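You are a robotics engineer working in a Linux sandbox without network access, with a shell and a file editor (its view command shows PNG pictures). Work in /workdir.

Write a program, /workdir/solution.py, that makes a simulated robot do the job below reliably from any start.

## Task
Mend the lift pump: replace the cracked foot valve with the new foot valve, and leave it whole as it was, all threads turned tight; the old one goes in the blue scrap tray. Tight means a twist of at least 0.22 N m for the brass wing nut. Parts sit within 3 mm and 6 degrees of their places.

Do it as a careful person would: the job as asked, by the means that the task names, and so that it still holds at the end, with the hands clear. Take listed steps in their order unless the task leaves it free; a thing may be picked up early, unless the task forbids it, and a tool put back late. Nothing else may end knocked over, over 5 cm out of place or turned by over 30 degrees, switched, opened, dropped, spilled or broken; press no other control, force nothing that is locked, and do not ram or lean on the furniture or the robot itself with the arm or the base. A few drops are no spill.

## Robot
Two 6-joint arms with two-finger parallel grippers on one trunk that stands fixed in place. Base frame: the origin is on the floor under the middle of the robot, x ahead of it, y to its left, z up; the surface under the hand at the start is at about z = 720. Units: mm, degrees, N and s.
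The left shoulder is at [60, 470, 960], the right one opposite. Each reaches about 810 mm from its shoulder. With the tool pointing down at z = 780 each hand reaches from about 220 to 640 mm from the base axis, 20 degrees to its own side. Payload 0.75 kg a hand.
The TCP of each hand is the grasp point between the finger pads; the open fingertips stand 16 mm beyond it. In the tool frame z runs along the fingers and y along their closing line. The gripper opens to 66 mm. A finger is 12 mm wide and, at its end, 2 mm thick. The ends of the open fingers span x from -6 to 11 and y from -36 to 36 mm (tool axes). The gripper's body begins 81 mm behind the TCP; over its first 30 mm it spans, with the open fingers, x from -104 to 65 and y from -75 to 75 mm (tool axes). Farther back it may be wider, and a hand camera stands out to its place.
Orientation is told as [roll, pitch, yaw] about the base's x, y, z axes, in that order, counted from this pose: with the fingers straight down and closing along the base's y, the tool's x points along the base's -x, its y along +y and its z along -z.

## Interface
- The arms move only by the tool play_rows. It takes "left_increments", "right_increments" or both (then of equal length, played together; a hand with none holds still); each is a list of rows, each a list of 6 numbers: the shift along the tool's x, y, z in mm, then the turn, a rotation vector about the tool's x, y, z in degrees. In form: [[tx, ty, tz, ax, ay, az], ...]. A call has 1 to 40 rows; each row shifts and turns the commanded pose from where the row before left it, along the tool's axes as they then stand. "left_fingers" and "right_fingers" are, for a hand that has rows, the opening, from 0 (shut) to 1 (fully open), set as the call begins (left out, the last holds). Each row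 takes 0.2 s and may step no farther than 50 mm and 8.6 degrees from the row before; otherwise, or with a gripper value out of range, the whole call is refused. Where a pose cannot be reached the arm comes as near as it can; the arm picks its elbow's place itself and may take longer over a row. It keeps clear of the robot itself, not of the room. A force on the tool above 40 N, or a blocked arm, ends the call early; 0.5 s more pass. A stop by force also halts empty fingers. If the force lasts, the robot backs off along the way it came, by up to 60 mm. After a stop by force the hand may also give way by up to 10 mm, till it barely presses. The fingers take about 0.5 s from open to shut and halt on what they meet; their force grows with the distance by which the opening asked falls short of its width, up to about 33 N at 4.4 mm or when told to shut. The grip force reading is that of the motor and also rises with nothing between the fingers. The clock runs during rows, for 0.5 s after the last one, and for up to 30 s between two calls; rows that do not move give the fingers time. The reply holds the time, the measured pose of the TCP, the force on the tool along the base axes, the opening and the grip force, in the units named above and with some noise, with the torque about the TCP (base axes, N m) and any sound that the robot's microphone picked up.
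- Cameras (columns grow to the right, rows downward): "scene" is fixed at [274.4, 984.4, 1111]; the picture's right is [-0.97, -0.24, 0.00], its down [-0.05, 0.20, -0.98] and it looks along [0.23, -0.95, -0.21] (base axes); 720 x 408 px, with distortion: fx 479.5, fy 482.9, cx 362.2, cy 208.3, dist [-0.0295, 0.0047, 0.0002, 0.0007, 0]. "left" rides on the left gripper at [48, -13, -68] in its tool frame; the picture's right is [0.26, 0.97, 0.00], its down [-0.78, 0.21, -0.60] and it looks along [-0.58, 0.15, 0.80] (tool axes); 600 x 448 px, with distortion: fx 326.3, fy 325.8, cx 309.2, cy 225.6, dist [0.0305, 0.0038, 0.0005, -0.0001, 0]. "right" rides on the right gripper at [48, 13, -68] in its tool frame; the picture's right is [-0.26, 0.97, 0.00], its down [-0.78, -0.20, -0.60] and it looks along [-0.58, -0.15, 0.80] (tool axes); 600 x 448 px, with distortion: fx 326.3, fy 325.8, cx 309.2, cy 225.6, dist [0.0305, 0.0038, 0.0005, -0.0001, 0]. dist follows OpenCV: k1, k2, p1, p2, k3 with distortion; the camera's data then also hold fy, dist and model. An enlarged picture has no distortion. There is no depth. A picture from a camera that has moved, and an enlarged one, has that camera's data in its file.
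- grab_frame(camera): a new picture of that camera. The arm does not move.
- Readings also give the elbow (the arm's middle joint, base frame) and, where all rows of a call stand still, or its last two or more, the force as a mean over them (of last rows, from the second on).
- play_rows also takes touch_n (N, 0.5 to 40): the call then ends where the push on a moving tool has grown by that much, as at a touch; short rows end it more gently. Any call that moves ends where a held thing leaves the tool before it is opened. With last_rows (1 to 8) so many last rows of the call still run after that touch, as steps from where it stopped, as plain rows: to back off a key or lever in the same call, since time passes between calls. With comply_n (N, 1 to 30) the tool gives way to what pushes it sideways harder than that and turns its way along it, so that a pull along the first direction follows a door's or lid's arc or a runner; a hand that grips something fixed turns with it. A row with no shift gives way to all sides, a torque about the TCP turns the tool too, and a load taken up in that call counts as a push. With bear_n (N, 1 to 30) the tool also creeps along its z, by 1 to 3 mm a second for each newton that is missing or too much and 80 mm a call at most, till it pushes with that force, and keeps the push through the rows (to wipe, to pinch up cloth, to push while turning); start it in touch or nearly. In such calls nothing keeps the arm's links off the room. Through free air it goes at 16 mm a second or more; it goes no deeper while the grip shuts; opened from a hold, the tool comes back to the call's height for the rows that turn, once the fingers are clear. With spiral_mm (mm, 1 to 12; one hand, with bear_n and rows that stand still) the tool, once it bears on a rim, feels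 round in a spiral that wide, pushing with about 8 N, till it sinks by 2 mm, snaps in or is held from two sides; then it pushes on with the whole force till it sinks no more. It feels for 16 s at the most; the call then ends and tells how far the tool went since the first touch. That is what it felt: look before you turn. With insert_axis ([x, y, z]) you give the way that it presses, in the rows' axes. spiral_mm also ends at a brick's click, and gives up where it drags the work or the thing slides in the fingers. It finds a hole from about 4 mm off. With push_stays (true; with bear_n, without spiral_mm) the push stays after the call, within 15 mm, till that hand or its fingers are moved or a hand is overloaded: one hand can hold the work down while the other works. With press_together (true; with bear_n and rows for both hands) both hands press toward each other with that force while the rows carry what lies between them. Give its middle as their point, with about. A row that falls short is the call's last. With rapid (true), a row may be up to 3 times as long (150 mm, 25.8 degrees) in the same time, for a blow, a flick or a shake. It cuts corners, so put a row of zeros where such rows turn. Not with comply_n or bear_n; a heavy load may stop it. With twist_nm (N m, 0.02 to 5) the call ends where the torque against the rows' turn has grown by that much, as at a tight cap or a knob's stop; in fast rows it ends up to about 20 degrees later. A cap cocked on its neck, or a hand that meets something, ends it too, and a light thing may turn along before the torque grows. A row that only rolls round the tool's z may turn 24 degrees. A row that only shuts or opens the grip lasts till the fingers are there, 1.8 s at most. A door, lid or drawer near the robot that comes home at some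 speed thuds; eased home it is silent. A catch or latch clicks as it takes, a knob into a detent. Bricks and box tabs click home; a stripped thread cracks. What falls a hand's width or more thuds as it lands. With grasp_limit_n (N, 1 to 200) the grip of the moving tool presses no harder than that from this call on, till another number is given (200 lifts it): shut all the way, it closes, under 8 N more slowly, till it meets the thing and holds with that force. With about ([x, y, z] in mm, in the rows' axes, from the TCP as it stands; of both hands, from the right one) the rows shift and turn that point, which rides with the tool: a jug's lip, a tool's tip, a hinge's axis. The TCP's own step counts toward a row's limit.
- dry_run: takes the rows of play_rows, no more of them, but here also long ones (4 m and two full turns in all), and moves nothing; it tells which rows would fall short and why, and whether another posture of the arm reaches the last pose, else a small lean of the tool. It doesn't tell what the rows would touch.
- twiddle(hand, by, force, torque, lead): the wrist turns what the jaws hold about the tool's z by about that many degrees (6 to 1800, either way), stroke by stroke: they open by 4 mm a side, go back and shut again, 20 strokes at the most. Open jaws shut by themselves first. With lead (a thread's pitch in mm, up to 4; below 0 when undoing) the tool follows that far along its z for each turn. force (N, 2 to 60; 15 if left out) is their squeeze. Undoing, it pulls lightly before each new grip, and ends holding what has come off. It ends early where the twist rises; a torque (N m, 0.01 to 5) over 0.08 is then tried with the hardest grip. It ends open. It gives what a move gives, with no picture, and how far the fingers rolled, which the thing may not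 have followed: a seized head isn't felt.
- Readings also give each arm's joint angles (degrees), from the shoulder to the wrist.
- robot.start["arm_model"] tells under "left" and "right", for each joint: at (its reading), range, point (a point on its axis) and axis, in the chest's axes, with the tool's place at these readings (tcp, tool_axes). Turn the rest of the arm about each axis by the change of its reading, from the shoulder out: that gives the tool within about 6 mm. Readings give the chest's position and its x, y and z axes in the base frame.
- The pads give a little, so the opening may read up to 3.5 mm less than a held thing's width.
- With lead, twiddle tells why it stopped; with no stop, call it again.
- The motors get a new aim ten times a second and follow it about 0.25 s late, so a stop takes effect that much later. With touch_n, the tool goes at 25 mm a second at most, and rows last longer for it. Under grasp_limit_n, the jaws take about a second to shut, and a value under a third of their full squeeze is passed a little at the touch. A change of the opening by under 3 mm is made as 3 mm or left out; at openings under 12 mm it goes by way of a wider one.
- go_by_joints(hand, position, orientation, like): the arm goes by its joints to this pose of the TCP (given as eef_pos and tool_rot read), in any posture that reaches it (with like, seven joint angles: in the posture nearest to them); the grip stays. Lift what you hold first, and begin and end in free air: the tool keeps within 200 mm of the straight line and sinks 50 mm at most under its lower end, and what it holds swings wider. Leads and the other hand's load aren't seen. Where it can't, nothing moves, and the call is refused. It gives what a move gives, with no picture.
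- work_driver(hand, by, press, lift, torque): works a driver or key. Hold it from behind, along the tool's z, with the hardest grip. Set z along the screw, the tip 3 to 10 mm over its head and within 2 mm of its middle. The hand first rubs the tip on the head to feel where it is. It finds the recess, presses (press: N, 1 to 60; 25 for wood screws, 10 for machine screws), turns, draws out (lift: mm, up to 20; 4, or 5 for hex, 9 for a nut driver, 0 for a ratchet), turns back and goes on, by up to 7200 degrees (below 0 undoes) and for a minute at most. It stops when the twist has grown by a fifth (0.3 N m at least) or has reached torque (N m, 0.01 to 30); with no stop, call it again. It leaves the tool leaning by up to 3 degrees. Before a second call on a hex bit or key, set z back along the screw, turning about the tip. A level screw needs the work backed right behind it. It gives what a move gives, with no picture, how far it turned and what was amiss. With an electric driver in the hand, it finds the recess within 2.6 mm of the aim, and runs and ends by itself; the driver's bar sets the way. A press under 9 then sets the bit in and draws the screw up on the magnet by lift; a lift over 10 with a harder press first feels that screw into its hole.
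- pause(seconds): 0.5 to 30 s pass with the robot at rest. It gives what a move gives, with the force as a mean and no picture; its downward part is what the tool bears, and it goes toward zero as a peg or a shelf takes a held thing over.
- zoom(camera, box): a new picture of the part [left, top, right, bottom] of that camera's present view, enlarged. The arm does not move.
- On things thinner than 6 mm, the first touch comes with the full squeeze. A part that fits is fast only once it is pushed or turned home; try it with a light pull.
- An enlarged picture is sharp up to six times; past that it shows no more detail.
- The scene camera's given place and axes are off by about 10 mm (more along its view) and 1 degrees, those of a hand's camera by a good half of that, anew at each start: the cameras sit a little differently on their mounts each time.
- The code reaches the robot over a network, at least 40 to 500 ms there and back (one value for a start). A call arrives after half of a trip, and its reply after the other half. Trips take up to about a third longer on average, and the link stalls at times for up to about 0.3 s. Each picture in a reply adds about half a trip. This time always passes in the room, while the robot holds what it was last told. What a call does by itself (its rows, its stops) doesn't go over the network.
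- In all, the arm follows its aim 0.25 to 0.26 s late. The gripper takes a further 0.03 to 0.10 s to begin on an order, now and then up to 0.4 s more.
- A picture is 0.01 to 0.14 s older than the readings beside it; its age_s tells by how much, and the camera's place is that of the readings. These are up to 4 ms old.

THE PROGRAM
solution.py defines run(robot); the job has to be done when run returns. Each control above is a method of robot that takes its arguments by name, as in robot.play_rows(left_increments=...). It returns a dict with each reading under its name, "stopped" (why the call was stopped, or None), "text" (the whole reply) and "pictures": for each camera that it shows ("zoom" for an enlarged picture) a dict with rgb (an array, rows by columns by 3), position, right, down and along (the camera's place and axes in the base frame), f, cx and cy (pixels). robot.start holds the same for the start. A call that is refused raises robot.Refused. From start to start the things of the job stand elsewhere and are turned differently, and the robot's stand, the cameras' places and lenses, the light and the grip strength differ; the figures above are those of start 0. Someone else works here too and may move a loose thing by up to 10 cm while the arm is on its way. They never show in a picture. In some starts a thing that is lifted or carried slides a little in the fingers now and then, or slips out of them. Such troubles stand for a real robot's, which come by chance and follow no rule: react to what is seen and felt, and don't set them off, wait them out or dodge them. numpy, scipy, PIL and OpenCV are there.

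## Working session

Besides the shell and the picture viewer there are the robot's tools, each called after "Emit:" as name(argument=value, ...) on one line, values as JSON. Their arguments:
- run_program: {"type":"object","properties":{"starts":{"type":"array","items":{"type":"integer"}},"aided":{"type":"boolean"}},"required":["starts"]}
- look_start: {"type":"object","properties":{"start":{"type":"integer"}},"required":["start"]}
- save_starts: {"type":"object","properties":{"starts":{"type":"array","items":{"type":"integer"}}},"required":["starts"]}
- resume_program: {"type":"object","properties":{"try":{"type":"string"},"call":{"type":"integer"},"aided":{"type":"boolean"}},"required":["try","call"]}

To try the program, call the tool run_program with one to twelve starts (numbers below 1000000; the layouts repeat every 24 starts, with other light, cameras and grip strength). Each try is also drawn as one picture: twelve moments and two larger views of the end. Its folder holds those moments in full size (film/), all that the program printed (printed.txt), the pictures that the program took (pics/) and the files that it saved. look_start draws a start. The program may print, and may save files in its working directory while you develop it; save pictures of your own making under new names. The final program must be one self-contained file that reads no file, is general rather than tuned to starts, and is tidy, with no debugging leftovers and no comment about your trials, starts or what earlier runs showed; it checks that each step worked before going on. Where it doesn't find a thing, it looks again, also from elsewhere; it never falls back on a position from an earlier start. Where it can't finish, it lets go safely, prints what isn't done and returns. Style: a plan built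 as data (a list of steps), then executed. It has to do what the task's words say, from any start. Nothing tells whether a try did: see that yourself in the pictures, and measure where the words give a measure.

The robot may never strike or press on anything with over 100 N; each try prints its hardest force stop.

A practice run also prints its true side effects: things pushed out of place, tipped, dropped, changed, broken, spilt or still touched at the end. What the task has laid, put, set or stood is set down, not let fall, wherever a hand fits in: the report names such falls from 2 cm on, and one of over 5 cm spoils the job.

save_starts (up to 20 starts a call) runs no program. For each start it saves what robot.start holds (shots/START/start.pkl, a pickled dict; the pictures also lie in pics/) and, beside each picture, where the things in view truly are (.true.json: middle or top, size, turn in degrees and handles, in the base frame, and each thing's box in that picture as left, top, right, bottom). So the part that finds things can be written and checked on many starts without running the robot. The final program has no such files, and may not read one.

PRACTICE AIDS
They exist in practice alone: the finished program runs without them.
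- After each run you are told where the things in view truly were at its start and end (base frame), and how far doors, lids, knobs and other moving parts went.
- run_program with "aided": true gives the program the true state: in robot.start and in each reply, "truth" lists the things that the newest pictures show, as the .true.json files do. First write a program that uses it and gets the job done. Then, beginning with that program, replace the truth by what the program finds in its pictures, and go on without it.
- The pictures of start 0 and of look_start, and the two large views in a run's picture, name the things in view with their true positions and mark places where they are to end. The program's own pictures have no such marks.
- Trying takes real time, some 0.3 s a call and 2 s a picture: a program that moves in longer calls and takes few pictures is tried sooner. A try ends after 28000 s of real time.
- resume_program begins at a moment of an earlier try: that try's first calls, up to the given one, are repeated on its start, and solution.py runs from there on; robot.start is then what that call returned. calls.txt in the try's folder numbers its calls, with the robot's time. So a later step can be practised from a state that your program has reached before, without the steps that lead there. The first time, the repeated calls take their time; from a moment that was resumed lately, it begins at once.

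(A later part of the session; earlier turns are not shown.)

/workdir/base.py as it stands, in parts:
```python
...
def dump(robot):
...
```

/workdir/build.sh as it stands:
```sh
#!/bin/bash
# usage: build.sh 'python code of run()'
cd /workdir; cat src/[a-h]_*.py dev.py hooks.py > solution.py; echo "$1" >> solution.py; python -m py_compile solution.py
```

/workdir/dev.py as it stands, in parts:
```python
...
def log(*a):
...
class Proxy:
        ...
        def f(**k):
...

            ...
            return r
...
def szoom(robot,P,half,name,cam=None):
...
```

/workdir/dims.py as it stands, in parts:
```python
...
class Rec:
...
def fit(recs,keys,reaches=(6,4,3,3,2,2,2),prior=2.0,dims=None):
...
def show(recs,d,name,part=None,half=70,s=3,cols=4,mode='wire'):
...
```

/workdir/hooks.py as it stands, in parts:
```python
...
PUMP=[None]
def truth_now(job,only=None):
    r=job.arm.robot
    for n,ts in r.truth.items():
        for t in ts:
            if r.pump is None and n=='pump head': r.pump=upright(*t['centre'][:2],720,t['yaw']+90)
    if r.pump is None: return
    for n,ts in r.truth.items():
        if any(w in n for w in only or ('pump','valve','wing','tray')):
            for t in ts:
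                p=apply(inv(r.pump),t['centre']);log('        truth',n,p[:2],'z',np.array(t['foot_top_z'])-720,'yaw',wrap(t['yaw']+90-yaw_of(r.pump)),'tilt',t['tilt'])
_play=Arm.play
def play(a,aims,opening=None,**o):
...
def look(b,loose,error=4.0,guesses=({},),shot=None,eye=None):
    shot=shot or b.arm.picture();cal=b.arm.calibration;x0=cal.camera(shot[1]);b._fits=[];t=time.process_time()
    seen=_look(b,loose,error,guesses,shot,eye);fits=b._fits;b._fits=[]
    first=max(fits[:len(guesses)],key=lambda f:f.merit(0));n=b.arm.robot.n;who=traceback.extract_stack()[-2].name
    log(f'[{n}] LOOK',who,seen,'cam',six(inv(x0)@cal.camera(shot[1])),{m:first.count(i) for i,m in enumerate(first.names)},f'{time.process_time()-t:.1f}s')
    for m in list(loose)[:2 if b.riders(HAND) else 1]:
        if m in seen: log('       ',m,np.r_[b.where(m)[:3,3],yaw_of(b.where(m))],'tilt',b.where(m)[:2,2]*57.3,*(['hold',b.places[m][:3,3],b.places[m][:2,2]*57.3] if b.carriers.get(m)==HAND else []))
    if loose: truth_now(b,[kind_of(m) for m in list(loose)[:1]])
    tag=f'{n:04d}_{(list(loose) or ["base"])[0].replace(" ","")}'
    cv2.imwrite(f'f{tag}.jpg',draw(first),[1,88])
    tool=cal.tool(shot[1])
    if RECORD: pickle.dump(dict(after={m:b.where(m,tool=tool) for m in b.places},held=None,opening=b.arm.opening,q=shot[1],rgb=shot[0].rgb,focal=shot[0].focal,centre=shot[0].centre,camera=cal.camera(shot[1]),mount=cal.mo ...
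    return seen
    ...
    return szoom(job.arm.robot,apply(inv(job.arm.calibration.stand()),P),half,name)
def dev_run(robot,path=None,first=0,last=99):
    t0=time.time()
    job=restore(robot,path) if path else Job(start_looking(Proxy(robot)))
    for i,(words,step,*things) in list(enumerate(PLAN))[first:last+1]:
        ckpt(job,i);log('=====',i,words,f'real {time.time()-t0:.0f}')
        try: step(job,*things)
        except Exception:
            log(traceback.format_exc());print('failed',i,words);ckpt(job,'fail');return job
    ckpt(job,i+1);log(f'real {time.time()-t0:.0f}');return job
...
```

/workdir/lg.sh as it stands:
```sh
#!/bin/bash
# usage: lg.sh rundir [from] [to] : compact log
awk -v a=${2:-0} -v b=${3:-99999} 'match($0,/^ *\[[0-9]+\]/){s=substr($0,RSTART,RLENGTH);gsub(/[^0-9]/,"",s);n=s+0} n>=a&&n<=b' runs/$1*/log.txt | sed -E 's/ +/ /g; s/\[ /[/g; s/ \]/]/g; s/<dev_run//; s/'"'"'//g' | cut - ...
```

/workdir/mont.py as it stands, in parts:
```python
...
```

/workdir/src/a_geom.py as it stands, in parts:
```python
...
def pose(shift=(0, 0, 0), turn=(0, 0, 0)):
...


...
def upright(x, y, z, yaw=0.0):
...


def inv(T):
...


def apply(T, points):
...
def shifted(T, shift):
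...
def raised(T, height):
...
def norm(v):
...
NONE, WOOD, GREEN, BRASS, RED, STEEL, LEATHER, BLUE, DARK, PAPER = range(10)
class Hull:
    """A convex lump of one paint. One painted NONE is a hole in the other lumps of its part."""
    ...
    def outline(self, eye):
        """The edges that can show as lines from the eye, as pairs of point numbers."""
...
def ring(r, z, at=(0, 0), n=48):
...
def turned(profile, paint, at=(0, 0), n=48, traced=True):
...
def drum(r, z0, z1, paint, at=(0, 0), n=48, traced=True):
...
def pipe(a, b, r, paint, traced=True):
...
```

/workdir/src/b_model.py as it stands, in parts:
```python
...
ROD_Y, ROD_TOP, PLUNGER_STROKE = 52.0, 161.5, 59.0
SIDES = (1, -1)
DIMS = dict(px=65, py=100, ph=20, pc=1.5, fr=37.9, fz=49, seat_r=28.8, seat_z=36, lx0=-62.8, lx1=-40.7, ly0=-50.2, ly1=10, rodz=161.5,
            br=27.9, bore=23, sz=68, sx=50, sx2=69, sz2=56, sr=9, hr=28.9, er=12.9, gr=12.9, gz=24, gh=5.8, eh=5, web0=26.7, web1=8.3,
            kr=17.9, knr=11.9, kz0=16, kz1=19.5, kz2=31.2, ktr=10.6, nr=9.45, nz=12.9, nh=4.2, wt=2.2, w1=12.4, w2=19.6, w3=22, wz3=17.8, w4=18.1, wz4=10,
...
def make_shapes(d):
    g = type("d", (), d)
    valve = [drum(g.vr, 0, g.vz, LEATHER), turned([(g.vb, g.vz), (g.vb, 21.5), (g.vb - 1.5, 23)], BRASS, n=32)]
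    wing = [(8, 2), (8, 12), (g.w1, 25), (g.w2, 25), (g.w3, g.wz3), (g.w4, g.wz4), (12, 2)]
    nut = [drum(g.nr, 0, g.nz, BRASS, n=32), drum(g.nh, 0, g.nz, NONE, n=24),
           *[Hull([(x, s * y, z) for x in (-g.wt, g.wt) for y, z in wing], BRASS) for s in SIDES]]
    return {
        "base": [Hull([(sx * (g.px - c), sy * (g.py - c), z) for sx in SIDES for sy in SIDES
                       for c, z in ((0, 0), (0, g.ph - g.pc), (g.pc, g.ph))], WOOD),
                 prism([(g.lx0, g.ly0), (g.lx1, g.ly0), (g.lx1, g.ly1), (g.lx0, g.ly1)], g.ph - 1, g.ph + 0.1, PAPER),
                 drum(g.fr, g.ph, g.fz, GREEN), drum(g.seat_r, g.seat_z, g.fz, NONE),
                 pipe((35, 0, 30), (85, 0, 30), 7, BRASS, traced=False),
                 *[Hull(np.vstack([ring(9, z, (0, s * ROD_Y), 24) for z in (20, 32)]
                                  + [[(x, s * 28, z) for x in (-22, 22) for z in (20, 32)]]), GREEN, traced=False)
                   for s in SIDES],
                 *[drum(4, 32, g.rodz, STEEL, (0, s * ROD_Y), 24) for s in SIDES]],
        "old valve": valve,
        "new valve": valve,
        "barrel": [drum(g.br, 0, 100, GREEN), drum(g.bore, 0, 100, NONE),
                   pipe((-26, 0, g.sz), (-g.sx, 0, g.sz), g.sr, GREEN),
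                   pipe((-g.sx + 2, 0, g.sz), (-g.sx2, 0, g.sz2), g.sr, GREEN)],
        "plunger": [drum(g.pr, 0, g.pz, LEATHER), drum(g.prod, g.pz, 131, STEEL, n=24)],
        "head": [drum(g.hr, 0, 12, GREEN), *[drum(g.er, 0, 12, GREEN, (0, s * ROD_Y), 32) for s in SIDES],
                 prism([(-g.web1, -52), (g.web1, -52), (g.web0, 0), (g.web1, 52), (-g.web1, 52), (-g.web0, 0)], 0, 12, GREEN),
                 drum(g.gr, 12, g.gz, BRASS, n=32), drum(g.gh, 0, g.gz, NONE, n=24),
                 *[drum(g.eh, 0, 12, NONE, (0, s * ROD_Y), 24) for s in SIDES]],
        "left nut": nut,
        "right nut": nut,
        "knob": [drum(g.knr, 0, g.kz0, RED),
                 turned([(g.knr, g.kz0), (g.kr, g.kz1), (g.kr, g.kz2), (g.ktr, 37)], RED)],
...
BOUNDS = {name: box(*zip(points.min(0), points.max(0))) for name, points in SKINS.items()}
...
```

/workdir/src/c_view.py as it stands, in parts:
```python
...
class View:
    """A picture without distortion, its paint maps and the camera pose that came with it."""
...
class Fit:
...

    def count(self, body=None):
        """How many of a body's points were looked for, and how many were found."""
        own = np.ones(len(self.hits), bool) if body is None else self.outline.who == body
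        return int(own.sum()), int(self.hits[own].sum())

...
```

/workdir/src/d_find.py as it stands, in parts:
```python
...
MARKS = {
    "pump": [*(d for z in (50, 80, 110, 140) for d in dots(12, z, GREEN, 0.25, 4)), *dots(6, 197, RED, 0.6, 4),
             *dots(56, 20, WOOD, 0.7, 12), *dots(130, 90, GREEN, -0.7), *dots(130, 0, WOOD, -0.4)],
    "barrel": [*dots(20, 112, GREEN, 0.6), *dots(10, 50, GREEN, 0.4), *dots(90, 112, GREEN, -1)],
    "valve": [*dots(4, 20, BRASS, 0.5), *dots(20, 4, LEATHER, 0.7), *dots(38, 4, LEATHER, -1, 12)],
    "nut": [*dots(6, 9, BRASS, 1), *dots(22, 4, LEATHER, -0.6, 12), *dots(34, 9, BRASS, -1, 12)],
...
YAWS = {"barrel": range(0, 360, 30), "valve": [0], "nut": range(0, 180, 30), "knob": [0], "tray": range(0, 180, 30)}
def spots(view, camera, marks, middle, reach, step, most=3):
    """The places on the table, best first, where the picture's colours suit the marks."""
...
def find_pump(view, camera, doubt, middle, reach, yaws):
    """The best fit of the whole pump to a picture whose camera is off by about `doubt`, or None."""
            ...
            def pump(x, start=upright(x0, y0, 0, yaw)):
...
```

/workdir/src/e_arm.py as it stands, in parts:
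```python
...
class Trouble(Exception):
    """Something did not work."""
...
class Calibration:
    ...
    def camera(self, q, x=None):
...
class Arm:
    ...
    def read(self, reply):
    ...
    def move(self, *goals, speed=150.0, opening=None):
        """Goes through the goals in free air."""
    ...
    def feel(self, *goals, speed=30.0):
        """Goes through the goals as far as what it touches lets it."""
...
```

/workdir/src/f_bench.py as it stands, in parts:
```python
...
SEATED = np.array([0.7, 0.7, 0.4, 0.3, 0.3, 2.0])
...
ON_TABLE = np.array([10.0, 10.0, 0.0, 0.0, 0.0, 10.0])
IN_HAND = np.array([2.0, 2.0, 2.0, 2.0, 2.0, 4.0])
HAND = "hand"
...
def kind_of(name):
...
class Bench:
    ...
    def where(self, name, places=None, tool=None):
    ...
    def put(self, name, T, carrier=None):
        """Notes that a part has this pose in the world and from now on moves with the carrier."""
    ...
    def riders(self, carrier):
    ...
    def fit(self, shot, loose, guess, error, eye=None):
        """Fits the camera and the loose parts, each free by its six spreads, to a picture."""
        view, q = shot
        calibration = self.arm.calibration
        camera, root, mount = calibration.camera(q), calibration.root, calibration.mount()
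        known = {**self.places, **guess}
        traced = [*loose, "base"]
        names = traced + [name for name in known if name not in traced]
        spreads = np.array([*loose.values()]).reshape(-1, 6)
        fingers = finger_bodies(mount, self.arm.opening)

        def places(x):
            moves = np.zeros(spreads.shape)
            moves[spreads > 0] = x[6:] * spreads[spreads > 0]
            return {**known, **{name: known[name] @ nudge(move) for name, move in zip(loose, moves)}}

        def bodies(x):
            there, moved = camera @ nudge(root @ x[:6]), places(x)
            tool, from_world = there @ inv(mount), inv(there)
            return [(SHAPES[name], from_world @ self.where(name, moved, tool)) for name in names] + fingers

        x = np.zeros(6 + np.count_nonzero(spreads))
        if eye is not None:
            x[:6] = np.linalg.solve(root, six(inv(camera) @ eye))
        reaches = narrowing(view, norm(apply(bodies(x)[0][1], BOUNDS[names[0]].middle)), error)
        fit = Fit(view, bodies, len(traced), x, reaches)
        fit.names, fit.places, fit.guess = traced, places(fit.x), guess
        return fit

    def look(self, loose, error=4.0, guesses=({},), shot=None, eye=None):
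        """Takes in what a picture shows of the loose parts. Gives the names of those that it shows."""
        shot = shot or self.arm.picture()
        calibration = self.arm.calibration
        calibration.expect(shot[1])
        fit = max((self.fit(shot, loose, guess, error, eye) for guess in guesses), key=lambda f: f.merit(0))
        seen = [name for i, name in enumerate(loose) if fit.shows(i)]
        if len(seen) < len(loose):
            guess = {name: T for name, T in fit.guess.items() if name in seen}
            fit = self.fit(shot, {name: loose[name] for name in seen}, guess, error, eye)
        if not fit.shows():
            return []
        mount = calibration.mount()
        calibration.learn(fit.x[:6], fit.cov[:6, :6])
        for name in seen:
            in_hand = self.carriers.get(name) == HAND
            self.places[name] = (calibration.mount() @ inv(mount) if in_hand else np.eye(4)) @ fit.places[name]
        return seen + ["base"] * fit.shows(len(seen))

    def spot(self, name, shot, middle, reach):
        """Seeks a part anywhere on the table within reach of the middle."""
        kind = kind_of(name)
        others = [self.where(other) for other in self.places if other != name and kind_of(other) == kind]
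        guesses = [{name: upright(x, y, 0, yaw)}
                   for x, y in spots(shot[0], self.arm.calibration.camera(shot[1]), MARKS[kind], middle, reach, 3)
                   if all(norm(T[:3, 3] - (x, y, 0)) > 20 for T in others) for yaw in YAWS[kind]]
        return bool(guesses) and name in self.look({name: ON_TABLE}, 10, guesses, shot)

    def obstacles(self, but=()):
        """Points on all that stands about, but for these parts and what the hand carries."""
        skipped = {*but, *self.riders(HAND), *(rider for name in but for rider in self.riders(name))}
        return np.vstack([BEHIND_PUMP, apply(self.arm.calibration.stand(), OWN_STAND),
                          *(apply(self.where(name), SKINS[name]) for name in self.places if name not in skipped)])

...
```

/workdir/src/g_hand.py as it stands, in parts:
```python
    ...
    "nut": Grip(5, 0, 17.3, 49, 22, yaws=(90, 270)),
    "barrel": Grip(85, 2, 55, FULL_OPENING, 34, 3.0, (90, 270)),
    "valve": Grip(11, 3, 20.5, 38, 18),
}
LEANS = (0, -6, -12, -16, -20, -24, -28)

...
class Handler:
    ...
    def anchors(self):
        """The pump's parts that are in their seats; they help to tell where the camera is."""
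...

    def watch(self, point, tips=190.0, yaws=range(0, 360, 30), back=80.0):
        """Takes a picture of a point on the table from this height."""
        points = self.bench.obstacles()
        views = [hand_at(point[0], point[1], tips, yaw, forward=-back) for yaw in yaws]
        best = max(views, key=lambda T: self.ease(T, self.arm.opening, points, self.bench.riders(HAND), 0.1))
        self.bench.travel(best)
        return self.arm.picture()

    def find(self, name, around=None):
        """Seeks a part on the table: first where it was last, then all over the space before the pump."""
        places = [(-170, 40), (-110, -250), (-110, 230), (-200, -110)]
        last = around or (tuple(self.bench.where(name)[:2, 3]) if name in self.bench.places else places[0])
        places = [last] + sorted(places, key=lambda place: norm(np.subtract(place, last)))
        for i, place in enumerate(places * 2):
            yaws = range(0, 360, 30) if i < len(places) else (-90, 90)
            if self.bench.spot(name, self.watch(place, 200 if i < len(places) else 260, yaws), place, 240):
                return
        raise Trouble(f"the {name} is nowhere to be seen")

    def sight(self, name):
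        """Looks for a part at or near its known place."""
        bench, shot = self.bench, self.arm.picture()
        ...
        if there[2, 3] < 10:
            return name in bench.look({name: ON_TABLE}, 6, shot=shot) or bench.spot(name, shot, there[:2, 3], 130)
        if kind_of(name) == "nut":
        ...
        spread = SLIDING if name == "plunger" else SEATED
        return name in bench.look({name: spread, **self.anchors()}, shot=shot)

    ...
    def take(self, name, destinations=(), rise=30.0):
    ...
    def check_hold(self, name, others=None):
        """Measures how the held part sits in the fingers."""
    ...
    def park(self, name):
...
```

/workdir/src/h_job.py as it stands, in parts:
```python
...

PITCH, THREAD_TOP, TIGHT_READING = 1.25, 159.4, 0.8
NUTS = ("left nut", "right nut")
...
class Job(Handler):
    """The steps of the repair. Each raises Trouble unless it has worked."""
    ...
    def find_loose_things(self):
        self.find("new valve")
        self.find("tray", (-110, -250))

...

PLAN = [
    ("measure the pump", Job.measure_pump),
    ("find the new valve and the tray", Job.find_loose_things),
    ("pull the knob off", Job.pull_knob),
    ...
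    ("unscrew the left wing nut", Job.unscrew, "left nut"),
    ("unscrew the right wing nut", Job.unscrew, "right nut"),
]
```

View /workdir/v/m.png

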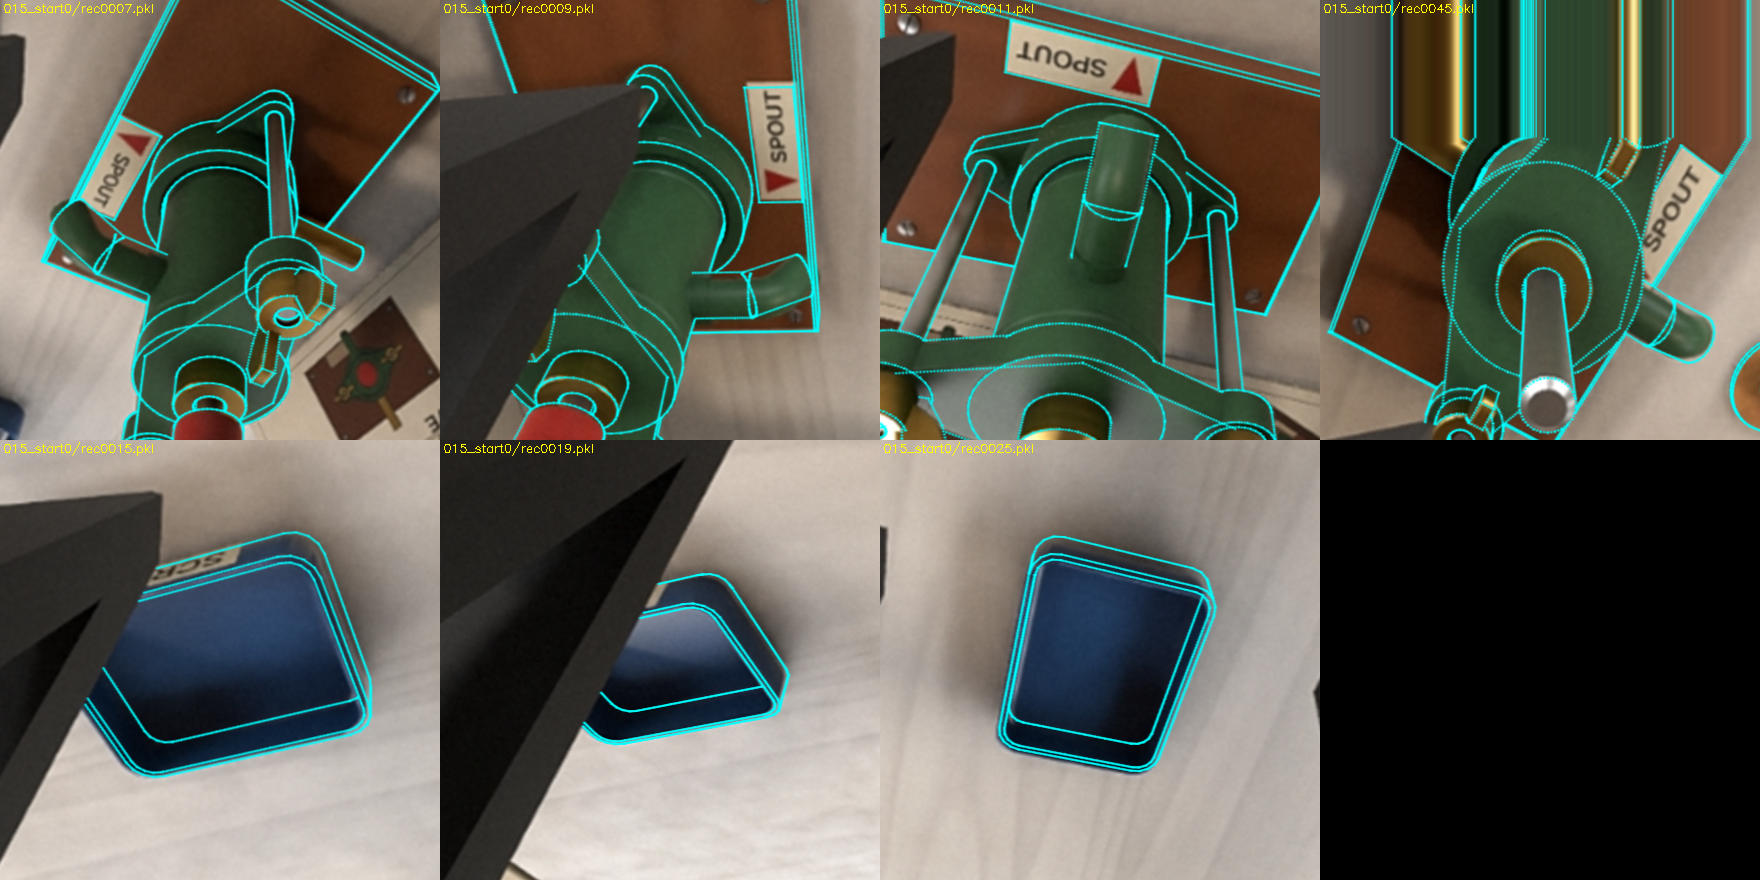

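```bash
cd /workdir && python - <<'E'
p='/workdir/src/b_model.py';s=open(p).read()
s=s.replace('''                   pipe((-26, 0, g.sz), (-g.sx, 0, g.sz), g.sr, GREEN),
                   pipe((-g.sx + 2, 0, g.sz), (-g.sx2, 0, g.sz2), g.sr, GREEN)],''','''                   *[Hull(np.vstack(pair), GREEN) for pair in zip(spout, spout[1:])]],''')
s=s.replace('''    return {
        "base"''','''    spout = [apply(pose((-x, 0, g.sz - g.sR), (0, -bend - 90, 0)), ring(g.sr, 0, (g.sR, 0), 24))
             for x, bend in ((26, 0), (g.sx, 0), (g.sx, g.sA * 10 / 3), (g.sx, g.sA * 20 / 3), (g.sx, g.sA * 10))]
    return {
        "base"''')
s=s.replace("sz=68, sx=50, sx2=69, sz2=56, sr=9","sz=68, sx=48, sR=20, sA=7, sr=8.3")
open(p,'w').write(s)
E
cat > t7.py <<'E'
from dims import *
S=[.7,.7,.3,.3,.3,2];N=[.3,.3,.3,.3,.3,2]
recs=[Rec(f'runs/{p}.pkl',{'barrel':S,'head':S}) for p in ['015_start0/rec0007','015_start0/rec0009','015_start0/rec0011','015_start0/rec0045','016_start0/rec0058','016_start0/rec0068','016_start0/rec0076','016_start0/rec0168','015_start0/rec0005','015_start0/rec0056']]
d=fit(recs,['sz','sx','sR','sA','sr','br','fr','fz','px','py','ph','lx0','lx1','ly0','ly1'])
show(recs[:8],d,'v/d1.png','barrel',half=110,s=2)
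E
python t7.py
```

```text
[6400, np.int64(5466)] sz=69.44(0.55), sx=48.02(0.61), sR=20.69(0.80), sA=7.30(0.16), sr=7.92(0.08), br=28.08(0.13), fr=38.10(0.08), fz=47.98(0.49), px=64.99(0.08), py=100.02(0.12), ph=19.51(0.26), lx0=-63.57(0.14), lx1=-41.14(0.10), ly0=-50.49(0.16), ly1=10.01(0.15)
```

View /workdir/v/d1.png

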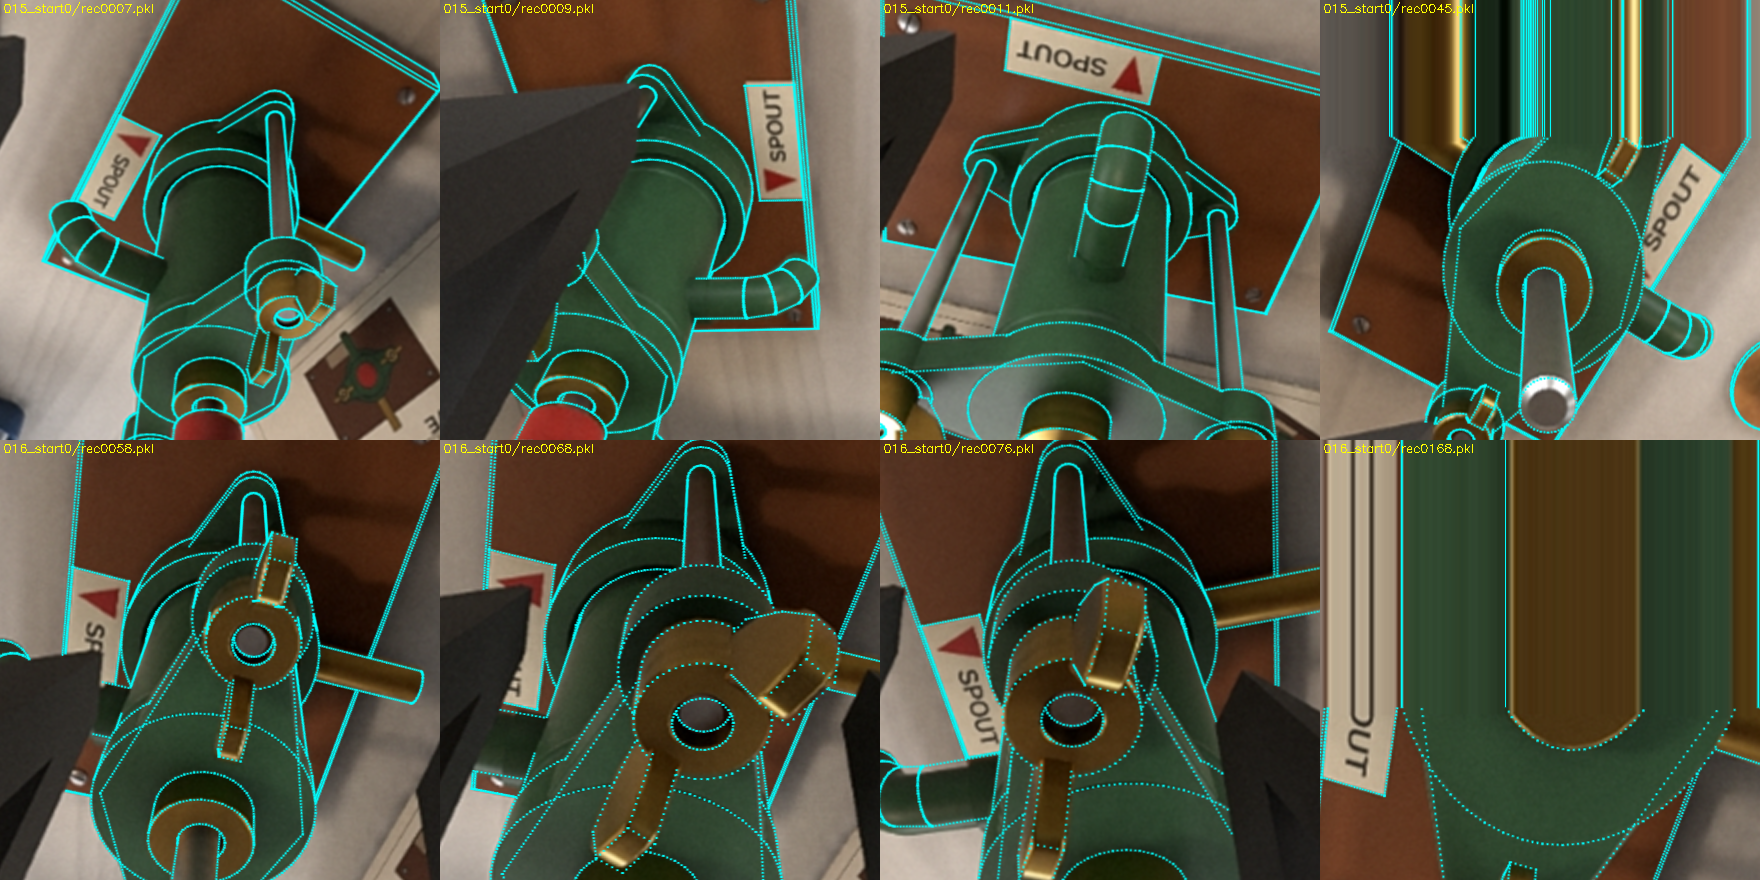

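```bash
cd /workdir && python - <<'E'
p='/workdir/src/b_model.py';s=open(p).read()
s=s.replace("sz=68, sx=48, sR=20, sA=7, sr=8.3","sz=69.5, sx=48, sR=20.3, sA=7.3, sr=8").replace("br=27.9","br=28").replace("fr=37.9, fz=49","fr=38, fz=48.3").replace("lx0=-62.8, lx1=-40.7, ly0=-50.2","lx0=-63.3, lx1=-41, ly0=-50.3")
open(p,'w').write(s)
p='/workdir/src/c_view.py';s=open(p).read()
a=s.index('    def count(self')
s=s[:a]+'''    def count(self, bodies=None):
        """How many points of these bodies were looked for, and how many were found."""
        own = np.ones(len(self.hits), bool) if bodies is None else np.isin(self.outline.who, bodies)
        return int(own.sum()), int(self.hits[own].sum())

    def share(self, bodies=None):
        sought, found = self.count(bodies)
        return found / (sought + 5)

    def merit(self, bodies=None):
        sought, found = self.count(bodies)
        return found - 0.6 * (sought - found)

    def shows(self, bodies=None):
        return self.count(bodies)[1] >= 15 and self.share(bodies) > 0.45
'''
open(p,'w').write(s)
p='/workdir/src/f_bench.py';s=open(p).read()
s=s.replace('''        traced = [*loose, "base"]
''','''        traced = list(dict.fromkeys([*loose, *(rider for name in loose for rider in self.riders(name)), "base"]))
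''')
s=s.replace('''        fit.names, fit.places, fit.guess = traced, places(fit.x), guess
''','''        fit.names, fit.places, fit.guess = traced, places(fit.x), guess
        fit.own = {name: [traced.index(part) for part in (name, *self.riders(name))] for name in traced}
''')
s=s.replace('''        fit = max((self.fit(shot, loose, guess, error, eye) for guess in guesses), key=lambda f: f.merit(0))
        seen = [name for i, name in enumerate(loose) if fit.shows(i)]
''','''        fit = max((self.fit(shot, loose, guess, error, eye) for guess in guesses), key=lambda f: f.merit(f.own[f.names[0]]))
        seen = [name for name in loose if fit.shows(fit.own[name])]
''')
s=s.replace('''fit.shows(len(seen))''','''fit.shows(fit.own["base"])''')
a=s.index('    def spot(self');b=s.index('    def obstacles(')
s=s[:a]+'''    def hints(self, name, shot, middle, reach):
        """Where on the table, within reach of the middle, a picture has the colours of a part."""
        kind = kind_of(name)
        twins = [self.where(other)[:3, 3] for other in self.places if other != name and kind_of(other) == kind]
        return [(x, y) for x, y in spots(shot[0], self.arm.calibration.camera(shot[1]), MARKS[kind], middle, reach, 3)
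                if all(norm(twin - (x, y, 0)) > 20 for twin in twins)]

    def spot(self, name, shot, hints):
        """Tries a part on the table at each of these places."""
        guesses = [{name: upright(x, y, 0, yaw)} for x, y in hints for yaw in YAWS[kind_of(name)]]
        error = 4 + BOUNDS[name].radius / 4
        return bool(guesses) and name in self.look({name: ON_TABLE}, error, guesses, shot)

'''+s[b:]
s=s.replace('''IN_HAND =''','''RIDING = np.array([0.4, 0.4, 0.3, 0.3, 0.3, 3.0])
IN_HAND =''')
open(p,'w').write(s)
p='/workdir/src/g_hand.py';s=open(p).read()
a=s.index('    def find(self');b=s.index('    def sight(self')
s=s[:a]+'''    def find(self, name):
        """Seeks a part on the table: where it was last, wherever its colours show, and all over the space by the pump."""
        last = self.bench.where(name)[:2, 3] if name in self.bench.places else None
        ahead = SEARCH_PLACES if last is None else [last, *sorted(SEARCH_PLACES, key=lambda place: norm(place - last))]
        ahead, visited = list(ahead) * 2, []
        while ahead and len(visited) < 14:
            place = ahead.pop(0)
            again = any(norm(np.subtract(place, other)) < 30 for other in visited)
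            shot = self.watch(place, 260, (-90, 90)) if again else self.watch(place, 210)
            visited.append(place)
            hints = self.bench.hints(name, shot, place, 330)
            if self.bench.spot(name, shot, hints):
                return
            ahead = [hint for hint in hints[:1] if all(norm(np.subtract(hint, other)) > 40 for other in visited)] + ahead
        raise Trouble(f"the {name} is nowhere to be seen")

'''+s[b:]
s=s.replace('''            return name in bench.look({name: ON_TABLE}, 6, shot=shot) or bench.spot(name, shot, there[:2, 3], 130)''','''            return (name in bench.look({name: ON_TABLE}, 6, shot=shot)
                    or bench.spot(name, shot, bench.hints(name, shot, there[:2, 3], 130)))''')
s=s.replace('''back=80.0):''','''back=55.0):''')
s=s.replace('''LEANS = (''','''SEARCH_PLACES = np.array([(-170, 40), (-110, -260), (-110, 230), (-230, -120)])
LEANS = (''')
s=s.replace('''        return name in bench.look({name: spread, **self.anchors()}, shot=shot)''','''        anchors = {other: SEATED for other in self.anchors() if other not in (name, *bench.riders(name))}
        return name in bench.look({name: spread, **anchors}, shot=shot)''')
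open(p,'w').write(s)
p='/workdir/src/h_job.py';s=open(p).read()
s=s.replace('self.find("tray", (-110, -250))','self.find("tray")')
s=s.replace('''

PLAN = [''','''
    def lift_barrel(self):
        """The head and the plunger ride on the barrel: up off the tie rods, then out between them."""
        arm, bench = self.arm, self.bench
        for name in ("head", "plunger"):
            bench.put(name, bench.where(name), "barrel")
        self.take("barrel", rise=BARREL_LIFT)
        arm.feel(raised(arm.tool, BARREL_LIFT))
        self.check_hold("barrel")
        if bench.where("head")[2, 3] < ROD_TOP + 4:
            raise Trouble("the barrel does not come up")
        arm.move(shifted(arm.tool, (-100, 0, 5)), speed=80)
        self.park("barrel")


PLAN = [''')
s=s.replace('''Job.unscrew, "right nut"),
''','''Job.unscrew, "right nut"),
    ("lift off the barrel with its head and plunger", Job.lift_barrel),
''')
s=s.replace("PITCH, THREAD_TOP, TIGHT_READING = 1.25, 159.4, 0.8","PITCH, THREAD_TOP, TIGHT_READING, BARREL_LIFT = 1.25, 159.4, 0.8, 34.0")
open(p,'w').write(s)
p='/workdir/hooks.py';s=open(p).read()
s=s.replace("key=lambda f:f.merit(0))","key=lambda f:f.merit(f.own[f.names[0]]))")
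s=s.replace("if loose: truth_now(b,[kind_of(m) for m in list(loose)[:1]])","if loose: truth_now(b,[kind_of(m) for m in [list(loose)[0],*b.riders(list(loose)[0])]],b.where(list(loose)[0]) if list(loose)[0] in b.places else None)")
s=s.replace("def truth_now(job,only=None):","def truth_now(job,only=None,near=None):")
s=s.replace("""p=apply(inv(r.pump),t['centre']);log(""","""p=apply(inv(r.pump),t['centre'])
                if near is None or len(ts)==1 or norm(p[:2]-near[:2,3])<60: log(""")
open(p,'w').write(s)
E
./build.sh '
_ch=Handler.check_hold
def ch(s,name,others=None):
    peek(s,s.arm.tool[:3,3]-[0,0,40],130,"unit");return _ch(s,name,others)
Handler.check_hold=ch
def run(robot):
    j=dev_run(robot,"/workdir/runs/016_start0/ck_6.pkl",6,6);peek(j,(0,0,60),90,"seat")'; tail -2 runs/016_start0/log.txt
```

```text
CKPT 6 call 284
real 427
```

Emit:
resume_program(try="016_start0", call=284, aided=true)

```text
start 0: the program ran to its end; ended at 524 s after 22 calls; force stops 0; side effects: none; picture: runs/017_start0/film.png
truly, at the start (base frame, mm): new foot valve middle [396.0, 290.0, 732.0], turned -60.0 degrees; pump barrel middle [532.0, 280.0, 810.0], turned -90.0 degrees; pump plunger middle [555.0, 280.0, 844.0], turned -90.0 degrees; pump head middle [555.0, 280.0, 872.0], turned -90.0 degrees; brass wing nut middle [555.0, 332.0, 884.0], turned -90.0 degrees; brass wing nut middle [555.0, 228.0, 884.0], turned -90.0 degrees; red pump knob middle [555.0, 280.0, 913.0], turned -90.0 degrees; brass bush middle [375.0, -546.0, 731.0], turned -90.0 degrees; brass bush middle [445.0, -540.0, 731.0], turned -90.0 degrees; pale roller middle [570.0, -547.0, 793.0], turned -90.0 degrees; brass bush middle [375.0, -614.0, 731.0], turned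 -90.0 degrees; brass bush middle [445.0, -608.0, 731.0], turned -90.0 degrees; pale roller middle [570.0, -625.0, 793.0], turned -90.0 degrees; brass bush middle [445.0, -676.0, 731.0], turned -90.0 degrees; brass bush middle [375.0, -682.0, 731.0], turned -90.0 degrees; roller holder middle [570.0, -625.0, 734.0], turned -90.0 degrees
truly, at the end (base frame, mm): new foot valve middle [396.0, 290.0, 732.0], turned -60.0 degrees; pump barrel middle [354.0, 524.0, 770.0], turned -61.0 degrees; pump plunger middle [374.0, 536.0, 805.0], turned -61.0 degrees; pump head middle [374.0, 536.0, 832.0], turned -59.0 degrees; brass wing nut middle [517.0, 456.0, 733.0], turned 60.0 degrees; brass wing nut middle [421.0, 166.0, 733.0], turned 32.0 degrees; cracked foot valve middle [555.0, 280.0, 768.0], turned -90.0 degrees; brass bush middle [375.0, -546.0, 731.0], turned -90.0 degrees; brass bush middle [445.0, -540.0, 731.0], turned -90.0 degrees; pale roller middle [570.0, -547.0, 793.0], turned -90.0 degrees; brass bush middle [375.0, -614.0, 731.0], turned -90.0 degrees; brass bush middle [445.0, -608.0, 731.0], turned -90.0 degrees; pale roller middle [570.0, -625.0, 793.0], turned -90.0 degrees; brass bush middle [445.0, -676.0, 731.0], turned -90.0 degrees; brass bush middle [375.0, -682.0, 731.0], turned -90.0 degrees; roller holder middle [570.0, -625.0, 734.0], turned -90.0 degrees
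```

```bash
cd /workdir && W=240 ./lg.sh 017; python mont.py v/m.png 3 600 runs/017_start0/f0*.jpg runs/017_start0/z*.png
```

```text
CKPT 6 call 284
===== 6 lift off the barrel with its head and plunger real 0
[285] t=492 move<travel<close_in tips [2.29 4.53 183.42] yaw 90 q6 109 lean 0.5 lag [-0.17 -0.24 0.26 0.21 -0.49 0.41] F [-15 4 -2] Tz -0.06 w 65.8
[286] LOOK sight [barrel, base] cam [-0.23 0.32 0.37 -0.02 -0.04 0.05] {barrel: (45, 30), plunger: (30, 29), head: (192, 176), base: (96, 92)} 0.2s
 barrel [1.6 0.62 39.86 -0.5] tilt [0.19 0.28]
 truth pump barrel [-23. 0.] z [40. 140.] yaw 0.0 tilt 0
 truth pump plunger [0. 0.] z [59. 190.] yaw 0.0 tilt 0
 truth pump head [0. 0.] z [140. 164.] yaw 0.0 tilt 0
[287] t=495 settle<close_in<take tips [0.81 3.02 155.68] yaw 90 q6 109 lean 0.8 lag [0.43 -0.5 1.16 0.25 -0.93 -0.26] F [-7 3 0] Tz 0.07 w 65.8
[288] t=498 settle<close_in<take tips [2.97 2.74 160.45] yaw 90 q6 109 lean 0.4 lag [0.43 -0.3 1.21 0.29 -0.74 -0.29] F [2 1 3] Tz 0.09 w 65.8
[289] LOOK sight [barrel, base] cam [-0.12 -0.27 0.08 -0.02 -0.04 -0.02] {barrel: (48, 27), plunger: (39, 20), head: (203, 188), base: (109, 101)} 0.2s
 barrel [1.78 0.2 40.05 -0.57] tilt [0.01 0.53]
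 truth pump barrel [-23. 0.] z [40. 140.] yaw 0.0 tilt 0
 truth pump plunger [0. 0.] z [59. 190.] yaw 0.0 tilt 0
 truth pump head [0. 0.] z [140. 164.] yaw 0.0 tilt 0
[290] t=501 settle<close_in<take tips [1.73 2.89 159.52] yaw 90 q6 109 lean 0.5 lag [0.39 -0.2 1.07 0.36 -0.66 -0.43] F [2 0 3] Tz 0.06 w 65.8
[291] t=503 feel<close_in<take tips [2.27 2.32 125.86] yaw 89 q6 109 lean 0.6 lag [0.35 -0.2 1.23 0.34 -0.7 -0.29] F [2 0 3] Tz 0.09 w 65.8
[292] t=505 grip<shut_on<take<lift_barrel tips [0.29 1.84 125.12] yaw 89 q6 108 lean 0.6 lag [0.27 -0.2 1.08 0.23 -0.94 -0.2] F [1 -1 7] Tz -0.08 w 55.6
[293] t=507 feel<lift_barrel tips [-1.89 2.16 151.6] yaw 89 q6 108 lean 1.3 lag [0.41 -2.73 -0.28 0.28 -0.34 -0.13] F [1 0 -11] Tz 0.0 w 55.6
[295] LOOK check_hold [barrel, base] cam [0.03 0.14 -0.02 0.02 -0.04 -0.02] {barrel: (62, 16), plunger: (64, 22), head: (267, 234), base: (57, 56)} 0.3s
 barrel [-1.98 0.45 66.1 -0.69] tilt [1.34 0.4] hold [1.21 -1.71 101.58] [-0.04 -0.14]
 truth pump barrel [-25. 0.] z [66. 168.] yaw 0.0 tilt 1
 truth pump plunger [-2. 0.] z [85. 217.] yaw 0.0 tilt 1
 truth pump head [-1. 0.] z [165. 191.] yaw 0.0 tilt 1
[296] t=511 move<lift_barrel tips [-102.84 3.93 153.92] yaw 89 q6 112 lean 1.6 lag [0.71 -1.99 0.37 0.05 -0.24 0.62] F [12 -4 -7] Tz -0.12 w 55.6
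[297] t=515 move<travel<set_down tips [-181.56 257.91 126.26] yaw 119 q6 105 lean 0.6 lag [-0.13 -0.28 0.6 -0.56 -0.38 0.52] F [2 -1 -2] Tz 0.06 w 55.6
[299] LOOK check_hold [barrel] cam [0.21 0.3 -0.18 0.07 0.08 -0.01] {barrel: (78, 28), plunger: (64, 23), head: (269, 196), base: (0, 0)} 0.3s
 barrel [-179.81 256.04 41.06 31.03] tilt [0.1 0.77] hold [1.52 -0.79 101.49] [-0.01 -0.58]
 truth pump barrel [-200. 243.] z [40. 140.] yaw 30.0 tilt 0
 truth pump plunger [-180. 254.] z [59. 190.] yaw 30.0 tilt 0
 truth pump head [-180. 254.] z [140. 164.] yaw 32.0 tilt 0
[300] t=517 move<set_down<park tips [-181.81 258.91 95.77] yaw 119 q6 105 lean 0.5 lag [-0.11 -0.37 0.73 -0.87 -0.61 0.2] F [1 0 -2] Tz 0.11 w 55.6
[301] t=519 feel<set_down<park tips [-183.04 258.95 85.75] yaw 119 q6 104 lean 0.8 lag [-0.04 0.92 0.55 -0.62 -1.03 0.41] F [-2 0 14] Tz 0.05 w 55.6
[302] t=520 bear<relax<back_off<set_down tips [-183.12 258.87 85.91] yaw 119 q6 104 lean 0.8 lag [0.2 -0.84 0.33 -0.47 -0.35 0.46] F [3 2 -6] Tz -0.1 w 55.6
[303] t=522 grip<back_off<set_down<park tips [-183.5 259.13 85.78] yaw 119 q6 104 lean 0.7 lag [0.25 -0.89 0.38 -0.44 -0.48 0.47] F [2 2 -5] Tz -0.08 w 66.1
[304] t=524 move<back_off<set_down tips [-182.09 260. 136.02] yaw 119 q6 105 lean 1.1 lag [0.16 -1.01 0.06 -0.29 -0.41 0.22] F [-1 0 -5] Tz -0.08 w 66.1
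[305] LOOK sight [barrel] cam [0.47 -0. 0.17 0.16 -0.28 -0.21] {barrel: (67, 35), plunger: (34, 31), head: (213, 191), base: (0, 0)} 0.2s
 barrel [-180.09 258.8 0. 29.76] tilt [0. 0.]
 truth pump barrel [-201. 244.] z [0. 100.] yaw 29.0 tilt 0
 truth pump plunger [-181. 256.] z [19. 150.] yaw 29.0 tilt 0
 truth pump head [-181. 256.] z [100. 124.] yaw 31.0 tilt 0
CKPT 7 call 305
real 61
```

View /workdir/v/m.png

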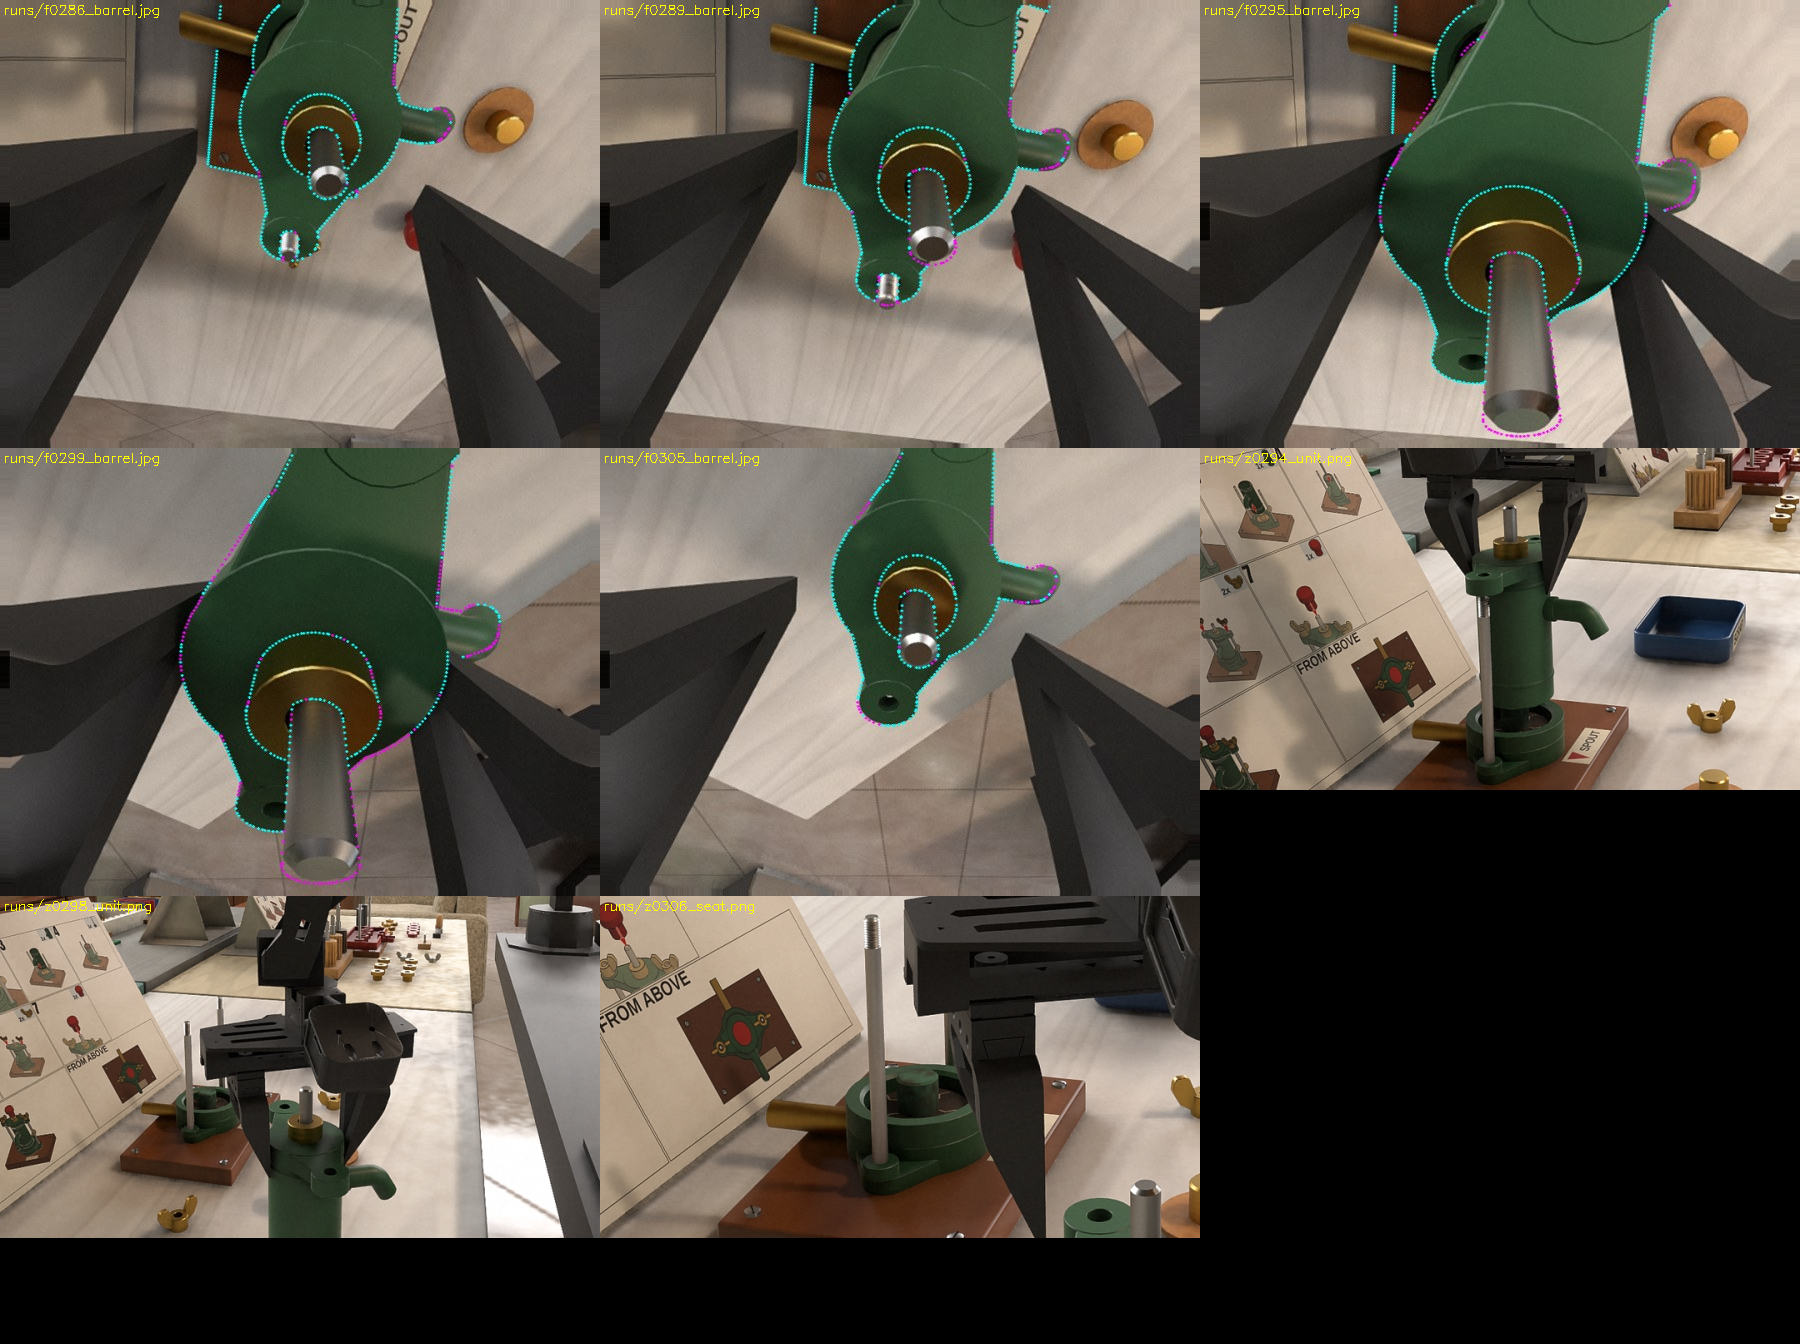

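```bash
cd /workdir && python - <<'E'
p='/workdir/src/b_model.py';s=open(p).read()
s=s.replace('''drum(g.prod, g.pz, 131, STEEL, n=24)]''','''turned([(g.prod, g.pz), (g.prod, 131 - g.pch), (g.prod - g.pch, 131)], STEEL, n=24)]''').replace("prod=5,","prod=5, pch=1.8, rr=4, rch=1,")
s=s.replace('''*[drum(4, 32, g.rodz, STEEL, (0, s * ROD_Y), 24) for s in SIDES]],''','''*[turned([(g.rr, 32), (g.rr, g.rodz - g.rch), (g.rr - g.rch, g.rodz)], STEEL, (0, s * ROD_Y), 24) for s in SIDES]],''')
s=s.replace('''    valve = [drum(g.vr, 0, g.vz, LEATHER), turned([(g.vb, g.vz), (g.vb, 21.5), (g.vb - 1.5, 23)], BRASS, n=32)]''','''    def valve(boss):
        return [drum(g.vr, 0, g.vz, LEATHER), turned([(g.vb, g.vz), (g.vb, 21.5), (g.vb - 1.5, 23)], boss, n=32)]
''').replace('"old valve": valve,','"old valve": valve(GREEN),').replace('"new valve": valve,','"new valve": valve(BRASS),')
open(p,'w').write(s)
p='/workdir/src/g_hand.py';s=open(p).read()
s=s.replace('34, 3.0, (90, 270))','34, 5.5, (90, 270))')
open(p,'w').write(s)
p='/workdir/hooks.py';s=open(p).read()
s=s.replace('''def dev_run(''','''def peek_hand(job,half,name,up=80):
    r=job.arm.robot;v=View(r.start['pictures']['scene']);T=job.arm.tool
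    if not hasattr(job,'_fix'):
        f=find_pump(v,raised(v.given,-720),[10,10,12,1,1,1],(500,0),550,range(0,360,45));job._fix=inv(f.pump)@f.camera@inv(v.given)
    P=apply(inv(job._fix),T[:3,3]+[0,0,up]);z=View(szoom(r,P,half,name)['pictures']['zoom']);C=inv(job._fix@z.given)
    pickle.dump(dict(rgb=z.rgb,focal=z.focal,centre=z.centre,C=C,tool=T,opening=job.arm.opening),open(f'hand{r.n:04d}.pkl','wb'))
def dev_run(''')
open(p,'w').write(s)
E
./build.sh '
def run(robot):
    j=restore(robot,"/workdir/runs/017_start0/ck_7.pkl");j.arm.robot.n=306;a=j.arm;b=j.bench
    pts=b.obstacles(["old valve"])
    for lean in (0,-12,-24,12,24):
        log(lean,{yaw:round(b.room(SEATS["old valve"]@grasp_of("old valve",yaw,lean),38,pts)) for yaw in range(0,360,15)})
    for yaw in (15,60,105,-75,-30):
        b.travel(hand_at(0,0,175,yaw),38);b.look({"old valve":SEATED});peek_hand(j,110,"hand",60)
    for yaw in (0,-90):
        b.travel(hand_at(-70,0,120,yaw) if yaw==0 else hand_at(-70,20,150,-30),38);b.look({"old valve":SEATED})
    ckpt(j,"x")'
```

```text
(no output)
```

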